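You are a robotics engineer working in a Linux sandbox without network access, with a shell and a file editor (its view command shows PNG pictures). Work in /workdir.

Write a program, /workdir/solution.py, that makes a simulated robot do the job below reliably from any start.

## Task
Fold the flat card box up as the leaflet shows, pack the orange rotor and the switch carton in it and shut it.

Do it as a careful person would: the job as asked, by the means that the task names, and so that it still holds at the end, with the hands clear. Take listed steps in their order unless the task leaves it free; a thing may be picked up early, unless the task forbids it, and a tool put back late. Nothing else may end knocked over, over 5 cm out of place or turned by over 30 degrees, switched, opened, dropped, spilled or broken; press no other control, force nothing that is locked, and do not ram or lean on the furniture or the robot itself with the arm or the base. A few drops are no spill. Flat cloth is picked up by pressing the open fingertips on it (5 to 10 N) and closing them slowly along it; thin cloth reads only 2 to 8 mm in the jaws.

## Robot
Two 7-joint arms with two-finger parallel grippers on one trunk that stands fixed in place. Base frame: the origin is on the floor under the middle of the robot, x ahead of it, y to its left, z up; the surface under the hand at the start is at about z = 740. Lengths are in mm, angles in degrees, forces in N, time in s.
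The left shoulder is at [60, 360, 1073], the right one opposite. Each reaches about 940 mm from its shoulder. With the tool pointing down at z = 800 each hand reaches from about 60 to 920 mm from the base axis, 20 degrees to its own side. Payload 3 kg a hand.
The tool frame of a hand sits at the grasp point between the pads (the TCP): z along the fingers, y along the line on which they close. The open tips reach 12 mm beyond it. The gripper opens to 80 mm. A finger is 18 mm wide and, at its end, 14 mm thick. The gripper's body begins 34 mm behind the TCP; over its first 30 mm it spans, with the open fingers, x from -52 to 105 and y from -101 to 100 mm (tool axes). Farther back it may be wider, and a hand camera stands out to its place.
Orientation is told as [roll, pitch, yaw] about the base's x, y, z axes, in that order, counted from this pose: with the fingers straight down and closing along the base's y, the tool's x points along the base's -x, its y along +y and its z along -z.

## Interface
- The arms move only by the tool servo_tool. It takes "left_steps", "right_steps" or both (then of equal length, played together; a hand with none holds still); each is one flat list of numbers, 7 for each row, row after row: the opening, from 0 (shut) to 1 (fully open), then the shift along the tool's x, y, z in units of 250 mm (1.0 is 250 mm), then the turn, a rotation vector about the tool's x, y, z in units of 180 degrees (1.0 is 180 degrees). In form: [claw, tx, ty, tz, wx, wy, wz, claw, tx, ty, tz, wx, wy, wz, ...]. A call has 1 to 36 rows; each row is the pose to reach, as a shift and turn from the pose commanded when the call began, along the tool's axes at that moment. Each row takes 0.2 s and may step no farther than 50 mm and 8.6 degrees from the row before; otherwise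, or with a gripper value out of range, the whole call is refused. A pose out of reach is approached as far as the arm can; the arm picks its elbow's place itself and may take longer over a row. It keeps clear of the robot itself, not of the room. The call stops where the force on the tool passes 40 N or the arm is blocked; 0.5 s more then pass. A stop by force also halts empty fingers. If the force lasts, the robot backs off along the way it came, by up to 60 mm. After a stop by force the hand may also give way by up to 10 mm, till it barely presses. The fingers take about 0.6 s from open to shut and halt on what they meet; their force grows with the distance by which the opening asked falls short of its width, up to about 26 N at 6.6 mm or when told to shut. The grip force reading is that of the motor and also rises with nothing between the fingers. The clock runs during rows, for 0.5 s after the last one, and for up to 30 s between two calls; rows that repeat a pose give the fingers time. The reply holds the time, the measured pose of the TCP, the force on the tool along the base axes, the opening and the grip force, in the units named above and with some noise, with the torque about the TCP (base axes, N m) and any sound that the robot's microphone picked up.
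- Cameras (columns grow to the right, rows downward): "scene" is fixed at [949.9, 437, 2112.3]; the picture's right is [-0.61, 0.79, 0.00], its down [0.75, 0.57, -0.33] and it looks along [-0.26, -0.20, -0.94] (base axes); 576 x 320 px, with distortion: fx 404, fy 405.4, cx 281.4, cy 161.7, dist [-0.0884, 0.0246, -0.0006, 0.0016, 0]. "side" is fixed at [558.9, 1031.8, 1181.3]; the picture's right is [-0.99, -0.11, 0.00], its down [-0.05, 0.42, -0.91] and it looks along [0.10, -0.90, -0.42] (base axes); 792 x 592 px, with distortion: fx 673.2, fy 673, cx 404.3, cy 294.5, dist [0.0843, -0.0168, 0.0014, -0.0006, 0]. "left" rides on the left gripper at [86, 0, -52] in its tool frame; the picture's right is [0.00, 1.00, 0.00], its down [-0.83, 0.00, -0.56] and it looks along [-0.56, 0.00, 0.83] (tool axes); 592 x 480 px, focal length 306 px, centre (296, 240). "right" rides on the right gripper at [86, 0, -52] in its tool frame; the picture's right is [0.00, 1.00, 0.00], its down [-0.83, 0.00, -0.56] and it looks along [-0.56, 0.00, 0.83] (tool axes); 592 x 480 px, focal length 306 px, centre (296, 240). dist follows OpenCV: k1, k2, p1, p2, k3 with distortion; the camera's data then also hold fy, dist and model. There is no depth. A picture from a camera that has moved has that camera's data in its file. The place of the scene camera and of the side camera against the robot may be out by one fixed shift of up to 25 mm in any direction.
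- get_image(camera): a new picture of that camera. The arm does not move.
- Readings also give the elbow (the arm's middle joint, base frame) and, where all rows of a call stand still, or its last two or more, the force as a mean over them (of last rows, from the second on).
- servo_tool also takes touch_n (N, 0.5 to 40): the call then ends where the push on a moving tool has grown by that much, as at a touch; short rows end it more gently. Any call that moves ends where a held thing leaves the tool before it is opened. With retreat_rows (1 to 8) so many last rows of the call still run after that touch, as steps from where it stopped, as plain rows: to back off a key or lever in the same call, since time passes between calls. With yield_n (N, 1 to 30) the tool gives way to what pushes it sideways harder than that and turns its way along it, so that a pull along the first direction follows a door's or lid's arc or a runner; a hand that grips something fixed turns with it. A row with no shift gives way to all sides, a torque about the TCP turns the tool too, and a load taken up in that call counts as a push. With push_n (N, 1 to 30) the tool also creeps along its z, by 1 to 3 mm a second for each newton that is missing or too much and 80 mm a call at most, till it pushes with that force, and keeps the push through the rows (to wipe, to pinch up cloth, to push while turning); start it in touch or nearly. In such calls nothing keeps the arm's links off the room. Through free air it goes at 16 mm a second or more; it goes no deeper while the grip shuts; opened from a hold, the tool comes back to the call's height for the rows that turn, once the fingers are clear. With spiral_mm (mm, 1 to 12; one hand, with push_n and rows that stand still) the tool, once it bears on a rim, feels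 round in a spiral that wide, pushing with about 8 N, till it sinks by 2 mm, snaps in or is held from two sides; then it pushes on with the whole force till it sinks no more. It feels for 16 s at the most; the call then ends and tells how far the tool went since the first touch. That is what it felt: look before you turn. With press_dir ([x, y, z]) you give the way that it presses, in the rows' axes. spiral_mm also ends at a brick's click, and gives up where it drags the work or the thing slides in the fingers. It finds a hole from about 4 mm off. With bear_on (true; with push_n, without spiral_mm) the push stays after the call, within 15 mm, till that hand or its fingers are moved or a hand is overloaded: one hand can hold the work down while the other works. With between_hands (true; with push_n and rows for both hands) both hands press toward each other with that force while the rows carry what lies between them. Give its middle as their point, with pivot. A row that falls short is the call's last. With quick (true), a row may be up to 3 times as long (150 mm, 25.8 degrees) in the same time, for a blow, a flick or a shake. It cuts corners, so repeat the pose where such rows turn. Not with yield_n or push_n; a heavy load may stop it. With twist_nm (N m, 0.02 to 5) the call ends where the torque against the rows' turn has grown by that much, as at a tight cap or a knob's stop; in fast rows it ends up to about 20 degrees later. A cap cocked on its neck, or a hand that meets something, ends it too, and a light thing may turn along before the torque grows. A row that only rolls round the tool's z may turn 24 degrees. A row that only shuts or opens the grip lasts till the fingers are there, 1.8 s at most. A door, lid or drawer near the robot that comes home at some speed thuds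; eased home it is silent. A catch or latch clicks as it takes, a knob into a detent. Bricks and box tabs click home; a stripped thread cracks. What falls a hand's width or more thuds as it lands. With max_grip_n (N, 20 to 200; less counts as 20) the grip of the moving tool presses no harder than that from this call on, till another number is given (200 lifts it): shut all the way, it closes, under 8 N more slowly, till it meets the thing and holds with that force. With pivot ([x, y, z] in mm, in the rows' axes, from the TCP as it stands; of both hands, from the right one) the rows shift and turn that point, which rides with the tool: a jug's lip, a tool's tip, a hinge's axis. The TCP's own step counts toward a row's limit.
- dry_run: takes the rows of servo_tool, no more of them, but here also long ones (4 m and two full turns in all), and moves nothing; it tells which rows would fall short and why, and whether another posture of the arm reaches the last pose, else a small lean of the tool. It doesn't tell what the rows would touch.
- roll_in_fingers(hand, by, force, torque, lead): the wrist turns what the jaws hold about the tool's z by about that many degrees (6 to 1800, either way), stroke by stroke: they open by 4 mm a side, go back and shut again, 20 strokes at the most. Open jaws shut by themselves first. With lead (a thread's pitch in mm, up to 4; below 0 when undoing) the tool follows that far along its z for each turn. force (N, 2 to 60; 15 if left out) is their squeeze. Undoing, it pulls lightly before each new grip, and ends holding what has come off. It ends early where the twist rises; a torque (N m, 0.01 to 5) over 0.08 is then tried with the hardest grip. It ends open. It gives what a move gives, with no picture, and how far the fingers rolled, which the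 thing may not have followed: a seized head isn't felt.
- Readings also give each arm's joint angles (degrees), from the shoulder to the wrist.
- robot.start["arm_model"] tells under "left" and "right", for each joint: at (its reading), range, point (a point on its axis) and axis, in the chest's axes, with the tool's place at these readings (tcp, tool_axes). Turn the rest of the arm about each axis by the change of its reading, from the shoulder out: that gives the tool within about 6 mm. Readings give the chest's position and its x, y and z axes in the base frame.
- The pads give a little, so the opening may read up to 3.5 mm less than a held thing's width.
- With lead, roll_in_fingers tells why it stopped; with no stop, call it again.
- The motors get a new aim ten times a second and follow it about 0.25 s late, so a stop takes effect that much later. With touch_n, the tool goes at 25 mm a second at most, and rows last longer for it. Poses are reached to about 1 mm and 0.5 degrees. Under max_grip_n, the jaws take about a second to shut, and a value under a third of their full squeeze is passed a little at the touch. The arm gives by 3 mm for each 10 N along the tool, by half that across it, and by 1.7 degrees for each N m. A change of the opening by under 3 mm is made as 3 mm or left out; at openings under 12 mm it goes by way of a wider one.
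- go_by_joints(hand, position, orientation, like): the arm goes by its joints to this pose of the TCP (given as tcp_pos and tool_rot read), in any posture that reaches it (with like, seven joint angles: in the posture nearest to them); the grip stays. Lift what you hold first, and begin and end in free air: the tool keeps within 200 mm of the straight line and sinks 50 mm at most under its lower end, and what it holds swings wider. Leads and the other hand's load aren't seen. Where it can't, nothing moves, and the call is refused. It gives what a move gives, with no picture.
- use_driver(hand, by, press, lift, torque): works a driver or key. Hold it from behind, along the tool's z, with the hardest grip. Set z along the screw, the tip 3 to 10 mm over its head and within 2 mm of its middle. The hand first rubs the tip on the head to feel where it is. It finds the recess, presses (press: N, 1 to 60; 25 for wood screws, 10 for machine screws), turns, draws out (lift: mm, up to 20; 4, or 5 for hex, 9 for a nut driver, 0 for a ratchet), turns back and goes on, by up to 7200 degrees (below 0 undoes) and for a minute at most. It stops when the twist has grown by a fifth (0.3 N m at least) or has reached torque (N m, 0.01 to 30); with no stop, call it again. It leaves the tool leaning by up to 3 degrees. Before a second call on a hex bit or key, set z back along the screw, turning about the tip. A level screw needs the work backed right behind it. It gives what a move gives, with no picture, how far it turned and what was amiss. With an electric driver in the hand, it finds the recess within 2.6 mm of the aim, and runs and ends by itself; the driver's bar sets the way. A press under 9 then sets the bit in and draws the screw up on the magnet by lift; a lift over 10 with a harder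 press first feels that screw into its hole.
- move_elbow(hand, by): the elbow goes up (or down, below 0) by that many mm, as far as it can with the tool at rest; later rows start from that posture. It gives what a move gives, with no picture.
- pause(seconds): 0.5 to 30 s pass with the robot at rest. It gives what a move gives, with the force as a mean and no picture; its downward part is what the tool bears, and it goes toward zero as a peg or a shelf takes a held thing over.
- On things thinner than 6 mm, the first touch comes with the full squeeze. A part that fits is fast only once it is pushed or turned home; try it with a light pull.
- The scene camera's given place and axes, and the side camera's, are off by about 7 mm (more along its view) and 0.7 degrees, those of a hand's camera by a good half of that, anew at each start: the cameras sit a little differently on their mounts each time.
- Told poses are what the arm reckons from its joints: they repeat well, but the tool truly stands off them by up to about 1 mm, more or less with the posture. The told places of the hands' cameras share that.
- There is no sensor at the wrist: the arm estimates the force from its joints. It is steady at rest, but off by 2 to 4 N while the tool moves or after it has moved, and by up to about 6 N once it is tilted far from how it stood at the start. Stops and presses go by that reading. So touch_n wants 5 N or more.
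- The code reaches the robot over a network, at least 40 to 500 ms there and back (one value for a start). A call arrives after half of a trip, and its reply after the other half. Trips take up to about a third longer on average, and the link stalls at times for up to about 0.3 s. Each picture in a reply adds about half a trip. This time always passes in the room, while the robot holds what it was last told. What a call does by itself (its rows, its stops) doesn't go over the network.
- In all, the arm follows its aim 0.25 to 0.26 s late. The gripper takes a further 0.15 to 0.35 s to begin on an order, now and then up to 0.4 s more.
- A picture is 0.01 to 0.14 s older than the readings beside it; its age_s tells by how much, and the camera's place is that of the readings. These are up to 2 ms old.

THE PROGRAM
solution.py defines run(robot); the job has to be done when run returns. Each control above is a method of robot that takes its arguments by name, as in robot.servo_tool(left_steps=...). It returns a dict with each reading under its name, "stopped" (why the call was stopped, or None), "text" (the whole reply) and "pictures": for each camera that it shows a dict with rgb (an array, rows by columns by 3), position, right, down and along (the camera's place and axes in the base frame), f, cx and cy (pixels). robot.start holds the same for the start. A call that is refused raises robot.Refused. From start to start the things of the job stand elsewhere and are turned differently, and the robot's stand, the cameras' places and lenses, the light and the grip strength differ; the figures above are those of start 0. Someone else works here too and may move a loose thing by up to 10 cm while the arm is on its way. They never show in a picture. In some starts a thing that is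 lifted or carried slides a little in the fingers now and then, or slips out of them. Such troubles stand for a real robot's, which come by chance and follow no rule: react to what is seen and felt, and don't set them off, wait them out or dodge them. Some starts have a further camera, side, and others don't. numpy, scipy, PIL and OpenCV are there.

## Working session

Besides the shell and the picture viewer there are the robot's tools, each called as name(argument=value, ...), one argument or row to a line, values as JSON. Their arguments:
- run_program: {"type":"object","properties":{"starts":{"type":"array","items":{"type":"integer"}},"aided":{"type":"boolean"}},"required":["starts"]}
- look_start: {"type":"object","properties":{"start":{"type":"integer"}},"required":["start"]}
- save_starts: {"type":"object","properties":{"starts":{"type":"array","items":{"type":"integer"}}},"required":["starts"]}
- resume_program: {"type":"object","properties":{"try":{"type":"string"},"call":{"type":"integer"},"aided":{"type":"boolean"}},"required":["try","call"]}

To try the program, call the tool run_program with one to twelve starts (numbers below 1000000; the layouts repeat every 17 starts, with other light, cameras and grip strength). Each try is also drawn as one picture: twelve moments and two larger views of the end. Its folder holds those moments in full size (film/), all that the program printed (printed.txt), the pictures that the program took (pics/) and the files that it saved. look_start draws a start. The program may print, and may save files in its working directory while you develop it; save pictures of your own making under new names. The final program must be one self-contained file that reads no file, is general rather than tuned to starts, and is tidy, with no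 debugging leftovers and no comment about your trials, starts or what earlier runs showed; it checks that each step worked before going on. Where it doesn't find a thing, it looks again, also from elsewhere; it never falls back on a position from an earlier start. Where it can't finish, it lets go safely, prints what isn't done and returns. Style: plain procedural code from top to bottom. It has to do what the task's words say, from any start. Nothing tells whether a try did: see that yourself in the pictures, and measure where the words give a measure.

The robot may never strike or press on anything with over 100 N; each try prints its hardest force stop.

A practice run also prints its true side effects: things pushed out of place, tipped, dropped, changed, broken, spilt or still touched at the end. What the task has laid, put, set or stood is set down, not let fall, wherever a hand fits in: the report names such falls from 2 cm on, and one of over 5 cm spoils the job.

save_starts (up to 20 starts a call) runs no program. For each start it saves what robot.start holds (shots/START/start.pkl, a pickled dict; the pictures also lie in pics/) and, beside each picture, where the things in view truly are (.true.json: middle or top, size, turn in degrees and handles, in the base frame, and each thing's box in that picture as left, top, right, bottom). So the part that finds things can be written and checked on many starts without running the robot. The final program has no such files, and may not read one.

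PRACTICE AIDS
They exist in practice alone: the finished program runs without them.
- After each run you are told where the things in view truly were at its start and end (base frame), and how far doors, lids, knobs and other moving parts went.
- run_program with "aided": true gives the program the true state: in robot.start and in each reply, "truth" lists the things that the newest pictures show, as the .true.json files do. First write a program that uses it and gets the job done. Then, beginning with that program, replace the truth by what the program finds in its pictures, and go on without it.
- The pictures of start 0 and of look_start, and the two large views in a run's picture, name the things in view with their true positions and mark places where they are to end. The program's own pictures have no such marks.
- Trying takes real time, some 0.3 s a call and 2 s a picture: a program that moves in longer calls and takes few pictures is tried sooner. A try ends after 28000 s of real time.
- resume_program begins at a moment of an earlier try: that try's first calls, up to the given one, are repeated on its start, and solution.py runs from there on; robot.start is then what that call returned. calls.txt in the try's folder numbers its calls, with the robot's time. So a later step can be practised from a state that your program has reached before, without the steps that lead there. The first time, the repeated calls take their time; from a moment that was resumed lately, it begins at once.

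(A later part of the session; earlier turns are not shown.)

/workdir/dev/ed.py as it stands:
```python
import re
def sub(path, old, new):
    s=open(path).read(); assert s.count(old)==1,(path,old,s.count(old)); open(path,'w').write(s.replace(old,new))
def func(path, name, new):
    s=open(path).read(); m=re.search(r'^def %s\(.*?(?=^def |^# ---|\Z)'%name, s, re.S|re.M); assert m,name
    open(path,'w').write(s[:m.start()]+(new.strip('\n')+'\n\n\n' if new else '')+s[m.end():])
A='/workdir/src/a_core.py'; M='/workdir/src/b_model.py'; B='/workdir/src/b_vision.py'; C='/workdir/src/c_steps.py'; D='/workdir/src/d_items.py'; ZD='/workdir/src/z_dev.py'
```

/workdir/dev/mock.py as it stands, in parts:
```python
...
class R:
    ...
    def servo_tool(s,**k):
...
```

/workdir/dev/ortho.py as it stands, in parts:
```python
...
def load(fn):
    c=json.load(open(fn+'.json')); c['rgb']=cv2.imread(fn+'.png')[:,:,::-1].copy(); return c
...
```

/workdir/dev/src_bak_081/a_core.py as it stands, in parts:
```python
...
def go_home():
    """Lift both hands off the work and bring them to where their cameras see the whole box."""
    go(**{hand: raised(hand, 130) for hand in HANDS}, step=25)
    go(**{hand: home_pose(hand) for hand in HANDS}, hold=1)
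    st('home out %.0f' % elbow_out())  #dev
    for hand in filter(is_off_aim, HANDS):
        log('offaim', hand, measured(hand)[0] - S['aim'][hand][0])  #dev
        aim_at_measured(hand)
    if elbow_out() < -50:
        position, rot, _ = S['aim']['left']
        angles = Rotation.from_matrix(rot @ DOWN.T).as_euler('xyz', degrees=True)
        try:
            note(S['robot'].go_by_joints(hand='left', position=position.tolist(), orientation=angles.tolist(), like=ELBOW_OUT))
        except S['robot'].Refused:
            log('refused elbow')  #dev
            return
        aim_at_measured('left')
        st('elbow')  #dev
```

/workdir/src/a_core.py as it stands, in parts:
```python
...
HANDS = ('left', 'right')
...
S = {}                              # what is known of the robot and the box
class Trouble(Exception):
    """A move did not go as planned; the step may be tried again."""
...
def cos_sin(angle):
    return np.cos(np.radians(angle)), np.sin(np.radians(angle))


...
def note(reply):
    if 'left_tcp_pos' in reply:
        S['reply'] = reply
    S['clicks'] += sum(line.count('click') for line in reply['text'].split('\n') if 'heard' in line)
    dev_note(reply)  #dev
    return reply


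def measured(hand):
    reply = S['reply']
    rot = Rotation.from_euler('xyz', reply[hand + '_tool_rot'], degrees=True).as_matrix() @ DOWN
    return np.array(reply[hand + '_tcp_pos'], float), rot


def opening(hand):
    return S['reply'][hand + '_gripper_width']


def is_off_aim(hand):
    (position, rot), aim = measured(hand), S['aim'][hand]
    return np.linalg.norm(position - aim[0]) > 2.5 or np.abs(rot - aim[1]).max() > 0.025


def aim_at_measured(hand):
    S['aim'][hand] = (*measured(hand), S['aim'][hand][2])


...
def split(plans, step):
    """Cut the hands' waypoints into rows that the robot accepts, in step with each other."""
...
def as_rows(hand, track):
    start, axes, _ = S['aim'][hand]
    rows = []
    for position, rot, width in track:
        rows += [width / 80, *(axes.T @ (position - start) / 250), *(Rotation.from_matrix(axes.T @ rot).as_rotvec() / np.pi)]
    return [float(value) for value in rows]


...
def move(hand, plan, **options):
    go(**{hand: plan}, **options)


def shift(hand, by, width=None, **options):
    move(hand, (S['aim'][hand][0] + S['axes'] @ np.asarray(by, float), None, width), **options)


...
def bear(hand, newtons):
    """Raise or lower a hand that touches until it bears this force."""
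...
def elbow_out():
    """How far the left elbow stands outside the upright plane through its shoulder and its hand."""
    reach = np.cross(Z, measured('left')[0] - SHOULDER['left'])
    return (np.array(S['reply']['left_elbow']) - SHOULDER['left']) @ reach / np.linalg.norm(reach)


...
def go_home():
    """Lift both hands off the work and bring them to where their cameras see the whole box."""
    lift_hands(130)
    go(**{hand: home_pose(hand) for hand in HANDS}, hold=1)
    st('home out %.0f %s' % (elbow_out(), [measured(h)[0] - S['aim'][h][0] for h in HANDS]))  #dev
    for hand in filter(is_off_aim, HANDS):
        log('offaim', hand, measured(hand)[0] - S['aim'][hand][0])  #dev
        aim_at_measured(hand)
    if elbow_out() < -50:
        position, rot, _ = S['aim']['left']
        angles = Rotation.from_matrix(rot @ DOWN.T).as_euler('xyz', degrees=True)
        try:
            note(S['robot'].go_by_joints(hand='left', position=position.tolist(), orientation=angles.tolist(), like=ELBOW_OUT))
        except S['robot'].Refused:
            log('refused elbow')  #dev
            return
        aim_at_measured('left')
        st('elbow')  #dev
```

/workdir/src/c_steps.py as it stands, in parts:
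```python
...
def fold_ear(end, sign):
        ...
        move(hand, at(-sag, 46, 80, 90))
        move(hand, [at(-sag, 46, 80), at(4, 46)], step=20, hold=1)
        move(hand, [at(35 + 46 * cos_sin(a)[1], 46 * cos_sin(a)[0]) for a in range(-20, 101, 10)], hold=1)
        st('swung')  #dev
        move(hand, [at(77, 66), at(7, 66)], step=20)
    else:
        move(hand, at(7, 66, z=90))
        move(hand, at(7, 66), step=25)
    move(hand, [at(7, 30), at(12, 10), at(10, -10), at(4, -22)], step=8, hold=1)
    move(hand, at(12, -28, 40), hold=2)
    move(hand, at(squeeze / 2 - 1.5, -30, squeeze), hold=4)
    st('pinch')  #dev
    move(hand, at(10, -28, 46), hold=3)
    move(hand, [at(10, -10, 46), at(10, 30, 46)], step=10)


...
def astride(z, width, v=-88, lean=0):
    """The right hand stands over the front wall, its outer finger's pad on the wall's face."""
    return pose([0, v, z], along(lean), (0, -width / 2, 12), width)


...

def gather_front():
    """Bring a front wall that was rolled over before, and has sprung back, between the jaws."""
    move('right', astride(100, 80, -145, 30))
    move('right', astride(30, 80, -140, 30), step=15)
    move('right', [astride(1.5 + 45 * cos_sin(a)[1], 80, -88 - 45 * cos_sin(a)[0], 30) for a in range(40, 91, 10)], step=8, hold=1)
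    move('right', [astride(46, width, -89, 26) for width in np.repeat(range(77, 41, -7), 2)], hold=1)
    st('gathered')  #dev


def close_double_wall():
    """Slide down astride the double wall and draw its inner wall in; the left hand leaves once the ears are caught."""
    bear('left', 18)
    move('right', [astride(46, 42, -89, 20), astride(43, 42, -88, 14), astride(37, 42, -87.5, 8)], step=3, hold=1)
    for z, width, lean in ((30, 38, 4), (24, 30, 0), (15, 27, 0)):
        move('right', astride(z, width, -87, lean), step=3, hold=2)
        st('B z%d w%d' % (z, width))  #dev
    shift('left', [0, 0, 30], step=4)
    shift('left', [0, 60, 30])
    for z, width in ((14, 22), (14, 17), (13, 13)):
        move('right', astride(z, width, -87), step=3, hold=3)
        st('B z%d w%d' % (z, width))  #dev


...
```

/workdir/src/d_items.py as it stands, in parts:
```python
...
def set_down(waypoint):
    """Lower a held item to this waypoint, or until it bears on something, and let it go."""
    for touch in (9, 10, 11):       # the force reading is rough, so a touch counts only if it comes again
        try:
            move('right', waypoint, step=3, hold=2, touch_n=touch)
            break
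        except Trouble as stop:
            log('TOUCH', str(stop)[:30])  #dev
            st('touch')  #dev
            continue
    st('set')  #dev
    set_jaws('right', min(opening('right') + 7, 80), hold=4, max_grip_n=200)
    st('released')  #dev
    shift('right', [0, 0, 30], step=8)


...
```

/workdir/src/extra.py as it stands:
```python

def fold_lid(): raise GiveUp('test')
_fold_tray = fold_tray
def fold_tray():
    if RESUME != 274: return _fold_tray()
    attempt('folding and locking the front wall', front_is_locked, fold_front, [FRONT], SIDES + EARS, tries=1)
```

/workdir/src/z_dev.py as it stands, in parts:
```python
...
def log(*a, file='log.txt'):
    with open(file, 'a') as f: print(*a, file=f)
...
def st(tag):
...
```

resume_program(
  try="080_start52",
  call=160,
)

```text
start 52: the program ran to its end; ended at 397 s after 84 calls; force stops 0; side effects: none; picture: runs/088_start52/film.png
truly, at the start (base frame, mm): flat card box middle [599.0, 75.0, 741.0], turned 0.0 degrees; orange rotor middle [602.0, -228.0, 749.0], turned -91.0 degrees; flat card box inside top [599.0, 77.0, 743.0], turned 0.0 degrees; switch carton middle [424.0, -190.0, 749.0], turned -151.0 degrees; flat card box left back ear middle [482.0, 189.0, 741.0], turned to 0.0 degrees (shut 90.0, open 0.0); flat card box back wall middle [600.0, 189.0, 741.0], turned to -0.0 degrees (shut 90.0, open 0.0); flat card box left side middle [481.0, 76.0, 741.0], turned to 0.0 degrees (shut 90.0, open 0.0); flat card box inner wall middle [598.0, -97.0, 741.0], turned to -0.0 degrees (shut 90.0, open 0.0); flat card box left lid wing middle [493.0, 301.0, 741.0], turned to 0.0 degrees (shut 90.0, open 0.0); flat card box left front ear middle [481.0, -36.0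, 741.0], turned to -0.0 degrees (shut 90.0, open 0.0); flat card box lid middle [600.0, 297.0, 741.0], turned to 0.0 degrees (shut 90.0, open 0.0); flat card box wall top middle [599.0, -68.0, 741.0], turned to -0.0 degrees (shut 90.0, open 0.0); flat card box front wall middle [599.0, -38.0, 741.0], turned to -0.0 degrees (shut 90.0, open 0.0); flat card box right back ear middle [718.0, 187.0, 741.0], turned to 0.0 degrees (shut 90.0, open 0.0); flat card box right side middle [717.0, 75.0, 741.0], turned to 0.0 degrees (shut 90.0, open 0.0); flat card box right lid wing middle [708.0, 300.0, 741.0], turned to 0.0 degrees (shut 90.0, open 0.0)
truly, at the end (base frame, mm): flat card box middle [464.0, 176.0, 742.0], turned 1.0 degrees; orange rotor middle [602.0, -228.0, 749.0], turned -91.0 degrees; flat card box inside top [464.0, 178.0, 743.0], turned 1.0 degrees; switch carton middle [424.0, -190.0, 749.0], turned -151.0 degrees; flat card box wall top middle [465.0, 93.0, 795.0], turned to 88.7 degrees (shut 90.0, open 0.0); flat card box front wall middle [465.0, 89.0, 768.0], turned to 89.5 degrees (shut 90.0, open 0.0); flat card box inner wall middle [465.0, 97.0, 769.0], turned to 90.6 degrees (shut 90.0, open 0.0); flat card box left front ear middle [402.0, 92.0, 768.0], turned to 89.6 degrees (shut 90.0, open 0.0); flat card box right front ear middle [527.0, 94.0, 768.0], turned to 89.6 degrees (shut 90.0, open 0.0); flat card box lid middle [461.0, 398.0, 741.0], turned to 0.0 degrees (shut 90.0, open 0.0); flat card box lid flap middle [460.0, 501.0, 742.0], turned to 0.0 degrees (shut 90.0, open 0.0); flat card box left lid wing middle [354.0, 400.0, 742.0], turned to 0.1 degrees (shut 90.0, open 0.0); flat card box right lid wing middle [569.0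, 402.0, 742.0], turned to 0.1 degrees (shut 90.0, open 0.0); flat card box left side middle [372.0, 175.0, 768.0], turned to 89.2 degrees (shut 90.0, open 0.0); flat card box right side middle [556.0, 177.0, 768.0], turned to 89.2 degrees (shut 90.0, open 0.0); flat card box back wall middle [463.0, 290.0, 742.0], turned to -0.0 degrees (shut 90.0, open 0.0)
truly, parts that move: flat card box left back ear turns from 90 (shut) to 0 (open) degrees: 0 at the start, -1.4 to 170 on the way, 90.9 at the end; flat card box back wall turns from 90 (shut) to 0 (open) degrees: -0 at the start, -0.2 to 0.7 on the way, -0 at the end; flat card box left side turns from 90 (shut) to 0 (open) degrees: 0 at the start, 0 to 135.5 on the way, 89.2 at the end; flat card box inner wall turns from 90 (shut) to 0 (open) degrees: -0 at the start, -0 to 109.4 on the way, 90.6 at the end; flat card box left lid wing turns from 90 (shut) to 0 (open) degrees: 0 at the start, 0 to 0.1 on the way, 0.1 at the end; flat card box left front ear turns from 90 (shut) to 0 (open) degrees: -0 at the start, -1.4 to 161.7 on the way, 89.6 at the end; flat card box lid turns from 90 (shut) to 0 (open) degrees: 0 at the start, 0 to 0 on the way, 0 at the end; flat card box wall top turns from 90 (shut) to 0 (open) degrees: -0 at the start, -0.2 to 98.5 on the way, 88.7 at the end
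Not done: test, and all that follows it.
```

resume_program(
  try="080_start55",
  call=160,
)

```text
start 55: the program ran to its end; ended at 656 s after 157 calls; force stops 3, the hardest at 45 N; side effects: none; picture: runs/089_start55/film.png
truly, at the start (base frame, mm): flat card box middle [605.0, 74.0, 741.0], turned -17.0 degrees; orange rotor middle [829.0, -150.0, 749.0], turned 31.0 degrees; flat card box inside top [606.0, 76.0, 743.0], turned -17.0 degrees; switch carton middle [594.0, -194.0, 749.0], turned -22.0 degrees; flat card box inner wall middle [555.0, -91.0, 741.0], turned to -0.0 degrees (shut 90.0, open 0.0); flat card box back wall middle [638.0, 182.0, 741.0], turned to -0.0 degrees (shut 90.0, open 0.0); flat card box wall top middle [564.0, -63.0, 741.0], turned to -0.0 degrees (shut 90.0, open 0.0); flat card box left back ear middle [525.0, 216.0, 741.0], turned to 0.0 degrees (shut 90.0, open 0.0); flat card box lid middle [669.0, 286.0, 741.0], turned to 0.0 degrees (shut 90.0, open 0.0); flat card box right back ear middle [751.0, 147.0, 741.0], turned to 0.0 degrees (shut 90.0, open 0.0); flat card box front wall middle [572.0, -34.0, 741.0], turned to -0.0 degrees (shut 90.0, open 0.0); flat card box left side middle [492.0, 108.0, 741.0], turned to 0.0 degrees (shut 90.0, open 0.0); flat card box left lid wing middle [567.0, 320.0, 741.0], turned to 0.0 degrees (shut 90.0, open 0.0); flat card box right side middle [718.0, 40.0, 741.0], turned to 0.0 degrees (shut 90.0, open 0.0); flat card box right lid wing middle [773.0, 258.0, 741.0], turned to 0.0 degrees (shut 90.0, open 0.0); flat card box right front ear middle [685.0, -68.0, 741.0], turned to -0.0 degrees (shut 90.0, open 0.0)
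truly, at the end (base frame, mm): flat card box middle [508.0, 164.0, 742.0], turned 3.0 degrees; orange rotor middle [829.0, -150.0, 749.0], turned 31.0 degrees; flat card box inside top [508.0, 165.0, 743.0], turned 3.0 degrees; switch carton middle [594.0, -194.0, 749.0], turned -22.0 degrees; flat card box wall top middle [512.0, 80.0, 795.0], turned to 88.8 degrees (shut 90.0, open 0.0); flat card box front wall middle [512.0, 77.0, 768.0], turned to 89.5 degrees (shut 90.0, open 0.0); flat card box inner wall middle [512.0, 84.0, 769.0], turned to 90.5 degrees (shut 90.0, open 0.0); flat card box left front ear middle [450.0, 77.0, 768.0], turned to 89.6 degrees (shut 90.0, open 0.0); flat card box right front ear middle [575.0, 83.0, 768.0], turned to 89.6 degrees (shut 90.0, open 0.0); flat card box lid middle [497.0, 385.0, 741.0], turned to 0.1 degrees (shut 90.0, open 0.0); flat card box lid flap middle [492.0, 488.0, 742.0], turned to 0.0 degrees (shut 90.0, open 0.0); flat card box right lid wing middle [604.0, 393.0, 742.0], turned to 0.1 degrees (shut 90.0, open 0.0); flat card box left lid wing middle [389.0, 383.0, 742.0], turned to 0.1 degrees (shut 90.0, open 0.0); flat card box left side middle [416.0, 159.0, 768.0], turned to 89.2 degrees (shut 90.0, open 0.0); flat card box right side middle [600.0, 168.0, 768.0], turned to 89.2 degrees (shut 90.0, open 0.0); flat card box back wall middle [502.0, 277.0, 742.0], turned to -0.2 degrees (shut 90.0, open 0.0)
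truly, parts that move: flat card box inner wall turns from 90 (shut) to 0 (open) degrees: -0 at the start, -0 to 108.3 on the way, 90.5 at the end; flat card box back wall turns from 90 (shut) to 0 (open) degrees: -0 at the start, -0.2 to 1.4 on the way, -0.2 at the end; flat card box wall top turns from 90 (shut) to 0 (open) degrees: -0 at the start, -0.2 to 97.6 on the way, 88.8 at the end; flat card box left back ear turns from 90 (shut) to 0 (open) degrees: 0 at the start, -2.6 to 167.9 on the way, 90.2 at the end; flat card box lid turns from 90 (shut) to 0 (open) degrees: 0 at the start, -0.1 to 0.1 on the way, 0.1 at the end; flat card box right back ear turns from 90 (shut) to 0 (open) degrees: 0 at the start, -0.9 to 167.7 on the way, 90.4 at the end; flat card box front wall turns from 90 (shut) to 0 (open) degrees: -0 at the start, -0 to 90.5 on the way, 89.5 at the end; flat card box left side turns from 90 (shut) to 0 (open) degrees: 0 at the start, -0.3 to 136.4 on the way, 89.2 at the end
turning up the front strip: stopped in row 12 (left hand): the force on the tool passed its limit at 40 N
folding and locking the front wall: stopped in row 3 (left hand): the force on the tool passed its limit at 40 N
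folding and locking the front wall: stopped in row 5 (right hand): the force on the tool passed its limit at 45 N
Not done: test, and all that follows it.
```

```bash
cd /workdir && for t in $(ls runs | tail -2); do echo $t; cut -c1-140 runs/$t/log.txt; sed -n '/^ears held/,$p' runs/$t/detail.txt > /tmp/d.txt; sed -E 's/ t=[0-9]+//; s/sw[-0-9\/]+ //; s/  */ /g; s/gap[0-9]+ [a-z0-9-]+ //; s/#[0-9]+ //; s/L [-0-9. ]+F ([-0-9 ]+) w[0-9]+ /L(\1) /' /tmp/d.txt | grep -v '^home' | cut -c1-90 | head -32; done
```

```text
088_start52
turniupfrontstrip #183 t=282 box 462 174 0.7 Ns=74 Fs=74 NF=88 FF=86 NB=91 FB=87 wt=24 
creasfrontwall #198 t=312 box 463 173 0.6 fw=36 wt=18 
foldiandlockifrontwall #242 t=392 box 464 176 0.4 Ns=88 Fs=91 fw=88 wt=97 iw=90 
GIVEUP test
ears held L(-5 1 22) R 0 -213 130.5 F 0 2 1 
l0 L(-5 2 21) R 0 -202 40.3 F 0 0 2 w42 
l85 L(-4 2 21) R 0 -96 77.0 F -1 -3 2 w41 
psi25 L(-4 1 21) R 1 -78 61.6 F -2 -5 3 w41 
B z30 w38 L(-3 1 22) R 1 -68 33.8 F -1 -1 7 w38 
B z24 w30 L(-2 1 21) R 1 -71 27.9 F 0 -2 9 w29 
B z15 w27 L(-2 1 21) R 1 -73 18.3 F 2 0 7 w27 
 >> stopped in row 2 (right hand): the held thing left the tool
 >> stopped in row 1 (right hand): the held thing left the tool
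B z14 w22 L(-3 -1 0) R 0 -75 16.0 F 0 3 4 w24 
B z14 w17 L(-3 0 0) R 0 -78 16.5 F -2 3 7 w21 
B z13 w13 L(-3 -1 -1) R 1 -78 16.7 F -1 4 8 w20 
z15 w13.0 L(-3 0 0) R 1 -80 16.5 F -1 3 4 w19 
z15 w7.5 L(-3 -1 -1) R 1 -80 16.5 F -1 2 5 w18 
z19 w13.0 L(-3 -1 0) R 1 -81 18.9 F -1 2 2 w15 
z19 w6.0 L(-3 0 0) R 0 -81 18.9 F 0 2 1 w10 
z4 w6.0 L(-3 -1 -1) R 2 -80 13.6 F -5 -5 22 w10 
z0 w6.0 L(-3 -1 -1) R 2 -80 12.1 F -4 -6 26 w10 
 >> heard: click, click
z1 w13.0 L(-3 -1 -1) R 2 -79 9.9 F -2 -1 19 w13 
z15 w16.0 L(-3 -1 -1) R 0 -81 14.7 F -1 0 0 w16 
z-1 w16.0 L(-3 -1 0) R 1 -79 9.6 F -8 -5 24 w16 
== foldiandlockifrontwall box 464 176 0.4 Ns=88 Fs=91 fw=88 wt=97 iw=90 
089_start55
TROUBLE turning up the front strip stopped in row 12 (left hand): the force on the tool passed its limit at 40 N
turniupfrontstrip #181 t=357 box 498 163 0.8 Ns=75 Fs=74 NF=86 FF=90 NB=89 FB=90 
turniupfrontstrip #201 t=398 box 499 167 0.9 iw=17 
creasfrontwall #215 t=433 box 499 168 0.9 fw=35 
TROUBLE folding and locking the front wall stopped in row 3 (left hand): the force on the tool passed its limit at 40 N
foldiandlockifrontwall #241 t=489 box 499 172 0.7 NF=90 fw=51 wt=70 iw=3 
TROUBLE folding and locking the front wall stopped in row 5 (right hand): the force on the tool passed its limit at 45 N
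foldiandlockifrontwall #267 t=543 box 503 199 3.8 NF=86 FF=72 wt=28 iw=65 
bringblankback #276 t=565 box 507 161 2.9 
foldiandlockifrontwall #315 t=650 box 508 164 3.2 Ns=88 Fs=89 FF=86 fw=89 wt=66 iw=105 
GIVEUP test
ears held L(-6 -2 20) R 0 -215 130.6 F -2 -2 1 
l0 L(-6 -1 20) R 0 -203 40.3 F -3 -1 0 w42 
l85 L(-5 -1 20) R 0 -97 77.0 F 0 -3 2 w42 
psi25 L(-4 0 22) R 1 -78 61.0 F -2 -4 3 w42 
B z30 w38 L(-4 -1 20) R 1 -69 34.8 F 0 -5 7 w38 
 >> stopped in row 3 (left hand): the force on the tool passed its limit at 40 N 
trouble L(-3 0 8) R 2 -71 31.8 F -1 -3 -2 w29 
== foldiandlockifrontwall box 499 172 0.7 NF=90 fw=51 wt=70 iw=3 
ears held L(-3 0 21) R 0 -214 129.8 F -1 -1 1 
gathered L(-1 -4 16) R 0 -70 54.7 F -3 -3 1 w56 
B z30 w38 L(0 -3 14) R 2 -66 42.1 F -3 -7 18 w51 
B z24 w30 L(0 -3 14) R 2 -67 40.6 F -8 -4 28 w51 
 >> stopped in row 5 (right hand): the force on the tool passed its limit at 45 N 
trouble L(0 -1 5) R 3 -66 40.3 F -1 -1 0 w51 
== foldiandlockifrontwall box 503 199 3.8 NF=86 FF=72 wt=28 iw=65 
drag0 L(-1 0 10) 
drag1 L(-1 2 10) 
== bringblankback box 507 161 2.9 
ears held L(-3 1 22) R -1 -214 131.3 F -1 -1 0 
gathered L(-2 1 21) R -1 -72 54.8 F 0 -2 -2 w42 
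B z30 w38 L(-2 1 21) R -1 -70 31.1 F 1 -3 0 w36 
B z24 w30 L(-1 0 20) R -1 -73 24.2 F 0 0 1 w30 
B z15 w27 L(-1 0 20) R -1 -74 14.8 F -1 0 1 w28 
B z14 w22 L(-1 -2 0) R 0 -77 13.9 F -2 -2 2 w21 
B z14 w17 L(-1 -2 0) R 0 -79 14.0 F -2 -3 -1 w16 
B z13 w13 L(-1 -2 0) R -1 -81 13.7 F -4 -1 2 w14 
z15 w13.0 L(-1 -2 0) R 0 -82 14.9 F -3 -2 0 w14 
z15 w7.5 L(-1 -2 0) R 0 -82 14.8 F -2 -3 0 w9 
z4 w7.5 L(-1 -2 0) R 1 -81 12.7 F -6 -8 18 w9 
z0 w7.5 L(-1 -2 0) R 1 -81 11.1 F -7 -8 24 w9 
 >> heard: click, click
z1 w13.0 L(-1 -2 0) R 1 -80 10.3 F -5 -5 18 w13 
```

```bash
cd /workdir && dev/R 089_start55 1 42 150 | grep -v creep; cat runs/089_start55/calls.txt | sed -n '165,178p;230,238p' | cut -c1-160
```

```text
hold #167 L 0 6 5.2 F -5 1 20 w40 R -1 -219 110.5 F 0 -1 0 
 table 0.4 sag -0.5 #171 L 0 6 5.2 F -5 1 20 w40 R -1 -217 0.9 F -1 -5 1 
 >> stopped in row 12 (left hand): the force on the tool passed its limit at 40 N 
trouble #176 L 1 9 5.5 F -1 1 5 w40 R 0 -200 31.5 F -2 -2 -2 
home out -22 [array([-0.1, 0.9, 0.7]), array([ 1. , -0.6, 0.2])] #179 
== turniupfrontstrip #181 box 498 163 0.8 Ns=75 Fs=74 NF=86 FF=90 NB=89 FB=90 
hold #187 L -1 7 5.1 F -6 1 22 w40 R 0 -219 110.1 F -1 1 -1 
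 table 0.5 sag -0.5 #191 L -1 7 5.1 F -5 1 22 w40 R 0 -216 0.9 F -3 -5 3 
c55 #195 L 0 9 5.1 F -6 3 22 w40 R 1 -187 45.6 F 0 -8 3 
rest #197 L 0 9 5.1 F -6 3 22 w40 R 0 -223 21.1 F -1 -2 0 
home out -22 [array([-0.1, 1. , 0.7]), array([ 0.5, -0.8, 0.3])] #199 
== turniupfrontstrip #201 box 499 167 0.9 iw=17 
hold #207 L -1 7 5.1 F -4 2 22 w40 R 0 -219 110.6 F -2 -1 0 
l0 #209 L -1 7 5.1 F -4 2 21 w40 R 0 -206 5.9 F -2 -10 4 
l70 #210 L 0 8 5.2 F -4 3 21 w40 R 1 -96 89.4 F -1 -4 3 gap17 l7-body 
home out -24 [array([-0.4, 1.3, 0.6]), array([ 0.7, -0.1, -0.4])] #213 
== creasfrontwall #215 box 499 168 0.9 fw=35 
ears held #227 L 1 86 43.1 F -6 -2 20 w49 R 0 -215 130.6 F -2 -2 1 
l0 #229 L 1 86 42.9 F -6 -1 20 w49 R 0 -203 40.3 F -3 -1 0 w42 
l85 #230 L 2 86 42.9 F -5 -1 20 w49 R 0 -97 77.0 F 0 -3 2 w42 
psi25 #233 L 2 87 42.4 F -4 0 22 w48 R 1 -78 61.0 F -2 -4 3 w42 
B z30 w38 #235 L 1 86 41.6 F -4 -1 20 w48 R 1 -69 34.8 F 0 -5 7 w38 
 >> stopped in row 3 (left hand): the force on the tool passed its limit at 40 N 
trouble #236 L 2 86 44.4 F -3 0 8 w51 R 2 -71 31.8 F -1 -3 -2 w29 
home out -27 [array([ 0.5, -0.2, -0.3]), array([-0. , 0.1, -0.6])] #239 
== foldiandlockifrontwall #241 box 499 172 0.7 NF=90 fw=51 wt=70 iw=3 
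ears held #254 L 1 85 44.0 F -3 0 21 w49 R 0 -214 129.8 F -1 -1 1 
gathered #258 L 1 84 42.4 F -1 -4 16 w50 R 0 -70 54.7 F -3 -3 1 w56 
B z30 w38 #260 L 2 84 42.3 F 0 -3 14 w51 R 2 -66 42.1 F -3 -7 18 w51 gap21 block-body 
B z24 w30 #261 L 2 84 42.4 F 0 -3 14 w51 R 2 -67 40.6 F -8 -4 28 w51 gap16 block-body 
 >> stopped in row 5 (right hand): the force on the tool passed its limit at 45 N 
trouble #262 L 3 84 43.1 F 0 -1 5 w52 R 3 -66 40.3 F -1 -1 0 w51 gap17 block-body 
home out -28 [array([ 0.8, 0.3, -0.9]), array([-0.3, 0.5, 0. ])] #265 
== foldiandlockifrontwall #267 box 503 199 3.8 NF=86 FF=72 wt=28 iw=65 
drag0 #270 L 0 12 5.1 F -1 0 10 w80 
165 326.5 s servo_tool
166 328.5 s servo_tool
167 330.0 s servo_tool
168 332.0 s servo_tool
169 333.6 s servo_tool
170 336.6 s servo_tool
171 338.4 s servo_tool
172 340.3 s servo_tool
173 341.9 s servo_tool
174 343.4 s servo_tool
175 345.0 s servo_tool
176 348.4 s servo_tool
177 351.1 s servo_tool
178 353.1 s servo_tool
230 469.8 s servo_tool
231 471.2 s servo_tool
232 472.5 s servo_tool
233 474.9 s servo_tool
234 477.9 s servo_tool
235 479.9 s servo_tool
236 481.3 s servo_tool
237 483.3 s servo_tool
238 485.0 s servo_tool
```

```bash
cd /workdir && sed -i 's/RESUME != 274/RESUME not in (274, 241)/' src/extra.py && cat > /tmp/e.py <<'EOF'
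exec(open('/workdir/dev/ed.py').read())
sub(C,"""step=8, hold=1)
    move('right', [astride(46, width""","""step=8, hold=1)
    st('arc')  #dev
    move('right', [astride(46, width""")
sub(C,"""    move('right', astride(30, 80, -140, 30), step=15)
""","""    move('right', astride(30, 80, -140, 30), step=15)
    st('down')  #dev
""")
EOF
python3 /tmp/e.py; ./mk vision 089_start55:241
```

```text
(no output)
```

resume_program(
  try="089_start55",
  call=241,
  aided=true,
)

```text
start 55: the program ran to its end; ended at 549 s after 30 calls; force stops 3, the hardest at 43 N; side effects: none; picture: runs/090_start55/film.png
truly, at the start (base frame, mm): flat card box middle [605.0, 74.0, 741.0], turned -17.0 degrees; orange rotor middle [829.0, -150.0, 749.0], turned 31.0 degrees; flat card box inside top [606.0, 76.0, 743.0], turned -17.0 degrees; switch carton middle [594.0, -194.0, 749.0], turned -22.0 degrees; flat card box inner wall middle [555.0, -91.0, 741.0], turned to -0.0 degrees (shut 90.0, open 0.0); flat card box back wall middle [638.0, 182.0, 741.0], turned to -0.0 degrees (shut 90.0, open 0.0); flat card box wall top middle [564.0, -63.0, 741.0], turned to -0.0 degrees (shut 90.0, open 0.0); flat card box left back ear middle [525.0, 216.0, 741.0], turned to 0.0 degrees (shut 90.0, open 0.0); flat card box lid middle [669.0, 286.0, 741.0], turned to 0.0 degrees (shut 90.0, open 0.0); flat card box right back ear middle [751.0, 147.0, 741.0], turned to 0.0 degrees (shut 90.0, open 0.0); flat card box front wall middle [572.0, -34.0, 741.0], turned to -0.0 degrees (shut 90.0, open 0.0); flat card box left side middle [492.0, 108.0, 741.0], turned to 0.0 degrees (shut 90.0, open 0.0); flat card box left lid wing middle [567.0, 320.0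, 741.0], turned to 0.0 degrees (shut 90.0, open 0.0); flat card box right side middle [718.0, 40.0, 741.0], turned to 0.0 degrees (shut 90.0, open 0.0); flat card box right lid wing middle [773.0, 258.0, 741.0], turned to 0.0 degrees (shut 90.0, open 0.0); flat card box right front ear middle [685.0, -68.0, 741.0], turned to -0.0 degrees (shut 90.0, open 0.0)
truly, at the end (base frame, mm): flat card box middle [501.0, 181.0, 742.0], turned 0.0 degrees; orange rotor middle [829.0, -150.0, 749.0], turned 31.0 degrees; flat card box inside top [501.0, 183.0, 743.0], turned 0.0 degrees; switch carton middle [594.0, -194.0, 749.0], turned -22.0 degrees; flat card box inner wall middle [501.0, 82.0, 806.0], turned to 56.0 degrees (shut 90.0, open 0.0); flat card box wall top middle [501.0, 62.0, 787.0], turned to 34.7 degrees (shut 90.0, open 0.0); flat card box front wall middle [501.0, 78.0, 762.0], turned to 51.9 degrees (shut 90.0, open 0.0); flat card box right front ear middle [571.0, 97.0, 774.0], turned to 88.2 degrees (shut 90.0, open 0.0); flat card box left front ear middle [432.0, 95.0, 774.0], turned to 85.0 degrees (shut 90.0, open 0.0); flat card box lid middle [500.0, 402.0, 741.0], turned to 0.0 degrees (shut 90.0, open 0.0); flat card box lid flap middle [500.0, 506.0, 742.0], turned to 0.0 degrees (shut 90.0, open 0.0); flat card box left lid wing middle [392.0, 406.0, 742.0], turned to 0.1 degrees (shut 90.0, open 0.0); flat card box right lid wing middle [608.0, 406.0, 742.0], turned to 0.1 degrees (shut 90.0, open 0.0); flat card box right side middle [599.0, 182.0, 767.0], turned to 75.8 degrees (shut 90.0, open 0.0); flat card box left side middle [403.0, 181.0, 767.0], turned to 76.7 degrees (shut 90.0, open 0.0); flat card box back wall middle [500.0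, 294.0, 742.0], turned to -0.0 degrees (shut 90.0, open 0.0)
truly, parts that move: flat card box inner wall turns from 90 (shut) to 0 (open) degrees: -0 at the start, -0 to 99.7 on the way, 56 at the end; flat card box back wall turns from 90 (shut) to 0 (open) degrees: -0 at the start, -0 to 0.1 on the way, -0 at the end; flat card box wall top turns from 90 (shut) to 0 (open) degrees: -0 at the start, -0.1 to 97.6 on the way, 34.7 at the end; flat card box left back ear turns from 90 (shut) to 0 (open) degrees: 0 at the start, 0 to 95.3 on the way, 90.6 at the end; flat card box lid turns from 90 (shut) to 0 (open) degrees: 0 at the start, -0.1 to 0 on the way, 0 at the end; flat card box right back ear turns from 90 (shut) to 0 (open) degrees: 0 at the start, 0 to 96.5 on the way, 90.9 at the end; flat card box front wall turns from 90 (shut) to 0 (open) degrees: -0 at the start, -0 to 90.5 on the way, 51.9 at the end; flat card box left side turns from 90 (shut) to 0 (open) degrees: 0 at the start, 0 to 90.8 on the way, 76.7 at the end
folding and locking the front wall: stopped in row 3 (right hand): the force on the tool passed its limit at 43 N
Not done: folding and locking the front wall, and all that follows it.
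```

```bash
cd /workdir && t=$(ls runs | tail -1); echo $t; dev/RR $t 1 14 150
```

```text
090_start55
ears held L(-4 -1 22) R 0 -214 129.9 F -2 -2 1 | 0 0 y0 Ns=91 Fs=90 NF=85 FF=87 NB=91 FB=91 fw=51 wt=54 iw=18
down L(-4 -2 22) R -1 -106 50.7 F -2 -2 2 w80 | 1 0 y0 NF=88
arc L(-4 0 22) R -1 -55 67.1 F 1 -3 2 w80 | 1 0 y0 NF=90 FF=90 fw=89
gathered L(-3 -1 21) R -1 -74 55.5 F -2 -7 0 w58 | 1 1 y0 fw=73 wt=55 iw=36
B z30 w38 L(-2 -2 20) R 0 -69 42.7 F -11 -8 22 w50 | 1 1 y0 fw=81 wt=15 iw=98
B z24 w30 L(-1 -1 20) R 0 -70 40.9 F -12 -10 32 w50 | 1 1 y0 wt=19 iw=99
 >> row 3 (right hand): the force on the tool passed its limit at 43 N 
trouble L(-3 -4 12) R 0 -72 40.5 F -3 -5 2 w50 | 1 2 y0 Ns=90 Fs=88 NB=92 FB=92 fw=78 wt=21
== foldiandlockifrontwall box 501 182 0.5 e 0.4 0.4 0.4 Ns=76/77 Fs=76/76 NF=87/85 FF=90/88 NB=88/91 FB=89/91 fw=52/52 wt=20/35 iw=72/56 
```

```bash
cd /workdir && cat > /tmp/e.py <<'EOF'
exec(open('/workdir/dev/ed.py').read())
func(A,'go','''
def go(left=None, right=None, step=40.0, hold=0, jolts=2, **options):
    """Move one or both hands through waypoints (position, axes, opening; None keeps one).

    The move goes on if springy card leaves the fingers, or jolts a hand that holds it down (so many times).
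    """
    plans = {hand: plan if isinstance(plan, list) else [plan]
             for hand, plan in zip(HANDS, (left, right)) if plan is not None}
    tracks = {hand: track + track[-1:] * hold for hand, track in split(plans, step).items()}
    idle = {hand: S['aim'][hand] for hand in HANDS if hand not in tracks}
    for first in range(0, max(len(track) for track in tracks.values()), 36):
        rows = {hand + '_steps': as_rows(hand, track[first:first + 36]) for hand, track in tracks.items()}
        standing = {hand: (*measured(hand), aim[2]) for hand, aim in idle.items()}
        reply = note(S['robot'].servo_tool(**rows, **options))
        if reply['stopped']:
            found = re.search(r'row (\\d+)', reply['stopped'])
            rest = {hand: track[first + (int(found.group(1)) - 1 if found else 0):] for hand, track in tracks.items()}
            S['aim'] = {**standing, **{hand: (*measured(hand), track[0][2]) for hand, track in rest.items()}}
            jolted = jolts > 0 and any(hand + ' hand' in reply['stopped'] for hand in idle)
            if not jolted and 'held thing left' not in reply['stopped']:
                raise Trouble(reply['stopped'].split(' (the readings')[0])
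            if jolted: log('JOLT', reply['stopped'][:80])  #dev
            if idle:
                go(**idle, jolts=0)     # a stop takes the push off both hands
            return go(**rest, jolts=jolts - jolted, **options)
        S['aim'].update({hand: track[first:first + 36][-1] for hand, track in tracks.items()})
        short = [hand for hand in tracks if hand + ' hand out of reach' in reply['text'] and is_off_aim(hand)]
        for hand in short:
            aim_at_measured(hand)
        if short:
            raise Trouble('a pose is out of reach')
''')
func(C,'gather_front','''
def gather_front():
    """Bring a front wall that was rolled over before, and has sprung back, between the jaws."""
    move('right', astride(100, 80, -145, 30))
    move('right', astride(30, 80, -140, 30), step=15)
    move('right', [astride(1.5 + 45 * cos_sin(a)[1], 80, -88 - 45 * cos_sin(a)[0], 30) for a in range(40, 91, 10)], step=8, hold=1)
    st('arc')  #dev
    move('right', [astride(46, width, -88, 44) for width in np.repeat([80, 70, 60, 50, 42], 2)], hold=1)
    st('over')  #dev
    move('right', astride(46, 42, -89, 26), step=3, hold=1)
    st('gathered')  #dev
''')
sub(C,"""    bear('left', 18)
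    move('right', [astride(46, 42, -89, 20), astride(43, 42, -88, 14), astride(37, 42, -87.5, 8)], step=3, hold=1)
""","""    bear('left', 18)
    move('right', [astride(46, 42, -89, 20), astride(43, 42, -88, 14), astride(37, 42, -87.5, 8)], step=3, hold=1)
    if opening('right') > 48:
        raise Trouble('the inner wall does not turn down')
    shift('left', [0, 0, 2], hold=1)    # the inner wall needs the sides to give a little
    st('eased')  #dev
""")
EOF
python3 /tmp/e.py; sed -i 's/TROUBLE|GIVEUP|TOUCH/TROUBLE|GIVEUP|JOLT|TOUCH/' dev/S; ./mk vision 089_start55:241 089_start55:215
```

```text
(no output)
```

resume_program(
  try="089_start55",
  call=241,
  aided=true,
)

```text
start 55: the program ran to its end; ended at 583 s after 45 calls; force stops 0; side effects: none; picture: runs/091_start55/film.png
truly, at the start (base frame, mm): flat card box middle [605.0, 74.0, 741.0], turned -17.0 degrees; orange rotor middle [829.0, -150.0, 749.0], turned 31.0 degrees; flat card box inside top [606.0, 76.0, 743.0], turned -17.0 degrees; switch carton middle [594.0, -194.0, 749.0], turned -22.0 degrees; flat card box inner wall middle [555.0, -91.0, 741.0], turned to -0.0 degrees (shut 90.0, open 0.0); flat card box back wall middle [638.0, 182.0, 741.0], turned to -0.0 degrees (shut 90.0, open 0.0); flat card box wall top middle [564.0, -63.0, 741.0], turned to -0.0 degrees (shut 90.0, open 0.0); flat card box left back ear middle [525.0, 216.0, 741.0], turned to 0.0 degrees (shut 90.0, open 0.0); flat card box lid middle [669.0, 286.0, 741.0], turned to 0.0 degrees (shut 90.0, open 0.0); flat card box right back ear middle [751.0, 147.0, 741.0], turned to 0.0 degrees (shut 90.0, open 0.0); flat card box front wall middle [572.0, -34.0, 741.0], turned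 to -0.0 degrees (shut 90.0, open 0.0); flat card box left side middle [492.0, 108.0, 741.0], turned to 0.0 degrees (shut 90.0, open 0.0); flat card box left lid wing middle [567.0, 320.0, 741.0], turned to 0.0 degrees (shut 90.0, open 0.0); flat card box right side middle [718.0, 40.0, 741.0], turned to 0.0 degrees (shut 90.0, open 0.0); flat card box right lid wing middle [773.0, 258.0, 741.0], turned to 0.0 degrees (shut 90.0, open 0.0); flat card box right front ear middle [685.0, -68.0, 741.0], turned to -0.0 degrees (shut 90.0, open 0.0)
truly, at the end (base frame, mm): flat card box middle [499.0, 175.0, 742.0], turned 0.0 degrees; orange rotor middle [829.0, -150.0, 749.0], turned 31.0 degrees; flat card box inside top [499.0, 176.0, 743.0], turned 0.0 degrees; switch carton middle [594.0, -194.0, 749.0], turned -22.0 degrees; flat card box wall top middle [500.0, 91.0, 795.0], turned to 88.9 degrees (shut 90.0, open 0.0); flat card box front wall middle [500.0, 88.0, 768.0], turned to 89.5 degrees (shut 90.0, open 0.0); flat card box inner wall middle [500.0, 95.0, 769.0], turned to 90.4 degrees (shut 90.0, open 0.0); flat card box right front ear middle [562.0, 92.0, 768.0], turned to 89.6 degrees (shut 90.0, open 0.0); flat card box left front ear middle [437.0, 91.0, 768.0], turned to 89.6 degrees (shut 90.0, open 0.0); flat card box lid middle [497.0, 396.0, 741.0], turned to 0.1 degrees (shut 90.0, open 0.0); flat card box lid flap middle [496.0, 499.0, 742.0], turned to 0.0 degrees (shut 90.0, open 0.0); flat card box left lid wing middle [390.0, 398.0, 742.0], turned to 0.1 degrees (shut 90.0, open 0.0); flat card box right lid wing middle [605.0, 400.0, 742.0], turned to 0.1 degrees (shut 90.0, open 0.0); flat card box right side middle [591.0, 175.0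, 768.0], turned to 89.2 degrees (shut 90.0, open 0.0); flat card box left side middle [407.0, 174.0, 768.0], turned to 89.2 degrees (shut 90.0, open 0.0); flat card box back wall middle [498.0, 288.0, 742.0], turned to -0.1 degrees (shut 90.0, open 0.0)
truly, parts that move: flat card box inner wall turns from 90 (shut) to 0 (open) degrees: -0 at the start, -0 to 108 on the way, 90.4 at the end; flat card box back wall turns from 90 (shut) to 0 (open) degrees: -0 at the start, -0.1 to 1.1 on the way, -0.1 at the end; flat card box wall top turns from 90 (shut) to 0 (open) degrees: -0 at the start, -0 to 97.9 on the way, 88.9 at the end; flat card box left back ear turns from 90 (shut) to 0 (open) degrees: 0 at the start, 0 to 95.1 on the way, 90.1 at the end; flat card box lid turns from 90 (shut) to 0 (open) degrees: 0 at the start, 0 to 0.1 on the way, 0.1 at the end; flat card box right back ear turns from 90 (shut) to 0 (open) degrees: 0 at the start, 0 to 94.9 on the way, 90.3 at the end; flat card box front wall turns from 90 (shut) to 0 (open) degrees: -0 at the start, -0 to 90.5 on the way, 89.5 at the end; flat card box left side turns from 90 (shut) to 0 (open) degrees: 0 at the start, 0 to 91.5 on the way, 89.2 at the end
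Not done: test, and all that follows it.
```

```bash
cd /workdir && t=$(ls runs | tail -1); echo $t; dev/RR $t 1 30 150
```

```text
091_start55
ears held L(-5 0 20) R 0 -214 130.5 F -2 -2 0 | 0 0 y0 Ns=90 Fs=89 NF=85 FF=87 NB=91 FB=91 fw=51 wt=54 iw=18
arc L(-5 0 20) R -1 -54 67.5 F 1 -3 2 w80 | 0 0 y0 NF=90 FF=90 fw=90
over L(-4 -1 20) R -1 -74 61.4 F -1 -2 0 w42 | 1 1 y0 t1 NB=93 FB=93 fw=87 bw=1
gathered L(-3 0 20) R 0 -71 56.0 F -2 -2 0 w42 | 1 1 y0 NB=92 FB=92 wt=63 iw=19 bw=0
eased L(-1 1 17) R -1 -67 41.4 F -3 -2 2 w42 | 1 1 y0 fw=90 wt=85 iw=26
B z30 w38 L(-1 1 16) R 1 -68 33.4 F -1 -4 2 w38 | 1 1 y0 Fs=90 wt=94 iw=32
B z24 w30 L(-1 0 15) R 0 -72 28.4 F -3 -4 7 w29 | 1 2 y0 NB=94 FB=94 wt=98 iw=45
 >> row 4 (right hand): the held thing left the tool
B z15 w27 L(0 -1 15) R 1 -73 16.9 F -3 -2 5 w26 | 1 2 y0 Ns=92 Fs=92 iw=58
B z14 w22 L(-1 -1 0) R 1 -76 14.9 F -2 -1 2 w24 | 0 1 y1 Ns=90 Fs=90 NB=90 FB=91 wt=95 iw=65
B z14 w17 L(-1 -1 0) R 1 -78 15.3 F -2 -1 4 w20 | 0 0 y1 wt=85 iw=79
B z13 w13 L(-1 -1 0) R 1 -80 15.5 F -1 1 8 w16 | 0 0 y1 Ns=88 Fs=88 wt=74 iw=96
z15 w13.0 L(-1 -1 0) R 1 -81 15.4 F -1 0 5 w15 | -1 -1 y1 iw=97
z15 w7.5 L(-1 -1 0) R 1 -82 15.4 F -2 -1 5 w9 | 0 2 y1 wt=72 iw=108
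 >> heard: click, click
z4 w7.5 L(-1 -1 0) R 2 -81 11.0 F -4 -3 16 w9 | 0 3 y0 wt=80 iw=100
z15 w16.0 L(-1 -1 0) R 0 -81 14.0 F -1 -1 1 w17 | 0 3 y0 iw=98
z-1 w16.0 L(-1 -1 0) R 1 -78 9.9 F -7 -4 22 w17 | 0 3 y0 Ns=89 Fs=89 wt=89 iw=90
== foldiandlockifrontwall box 499 175 0.8 e 0.1 0.3 0.3 Ns=88/89 Fs=89/89 NF=85/90 FF=85/90 NB=88/90 FB=90/90 fw=88/90 wt=98/89 iw=90/90 
```

```bash
cd /workdir && ls; ls start0 start0/pics; ls *.png dev/*.png /tmp/*.png 2>/dev/null | head -40
```

```text
dev
mk
pics
runs
shots
solution.py
src
start0
start0:
pics

start0/pics:
000_left.json
000_left.png
000_right.json
000_right.png
000_scene.json
000_scene.png
000_side.json
000_side.png
/tmp/v_061_start14_creassides.png
/tmp/v_061_start14_foldiandlockifrontwall.png
/tmp/v_061_start14_foldibackears.png
/tmp/v_061_start14_foldifrontears.png
/tmp/v_061_start14_liftifarside.png
/tmp/v_061_start14_liftinearside.png
/tmp/v_061_start2_bringblankintoplace.png
/tmp/v_061_start2_creassides.png
/tmp/v_061_start2_foldiandlockifrontwall.png
/tmp/v_061_start2_foldibackears.png
/tmp/v_061_start2_foldiflap.png
/tmp/v_061_start2_foldifrontears.png
/tmp/v_061_start2_foldiwings.png
/tmp/v_061_start2_liftifarside.png
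/tmp/v_061_start2_liftinearside.png
/tmp/v_061_start2_packicarto.png
/tmp/v_061_start2_packirotor.png
/tmp/v_061_start2_raisibackwall.png
/tmp/v_061_start2_shuttlid.png
dev/m.png
dev/m0.png
dev/m1.png
```

View /workdir/start0/pics/000_side.png

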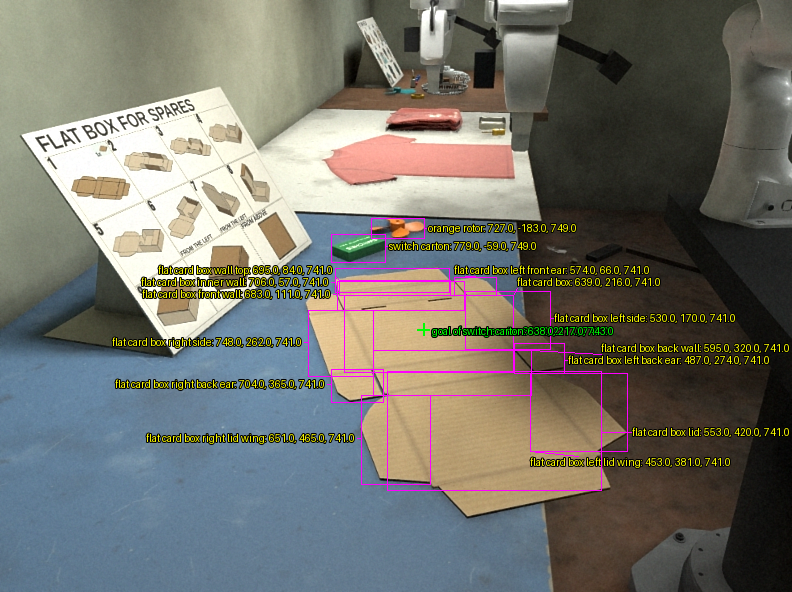

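```bash
cd /workdir && ls pics | head; ls runs/002_*/pics | head -20; python3 - <<'EOF'
import json,glob
for f in sorted(glob.glob('/workdir/shots/*/pics/*scene.true.json'))[:17]:
    d=json.load(open(f))
    d=d if isinstance(d,list) else d.get('things',d)
    print(f.split('/')[3],[ (t['name'],t.get('centre')) for t in d if 'box' not in t['name'] and 'rotor' not in t['name'] and 'carton' not in t['name']])
EOF
```

```text
000_left.json
000_left.png
000_right.json
000_right.png
000_scene.json
000_scene.png
000_side.json
000_side.png
002_left.json
002_left.png
004_left.json
004_left.png
007_left.json
007_left.png
009_left.json
009_left.png
012_left.json
012_left.png
014_left.json
014_left.png
0 []
1 []
10 []
11 []
12 []
13 [('leaflet', [914.0, 175.0, 873.0])]
14 [('leaflet', [859.0, 189.0, 873.0])]
15 []
16 []
2 []
3 []
4 []
5 []
6 []
7 []
8 []
9 []
```

```bash
cd /workdir && rm src/extra.py && sed -i 's/except Trouble as stop:/except Trouble:/; s/log(.TOUCH., str(stop)\[:30\])/log("TOUCH")/' src/d_items.py && python3 - <<'EOF'
exec(open('/workdir/dev/ed.py').read())
sub(A,"st('home out %.0f %s' % (elbow_out(), [measured(h)[0] - S['aim'][h][0] for h in HANDS]))","st('home out %.0f' % elbow_out())")
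EOF
./mk vision && cp -r src dev/src_bak_092
```

```text
(no output)
```

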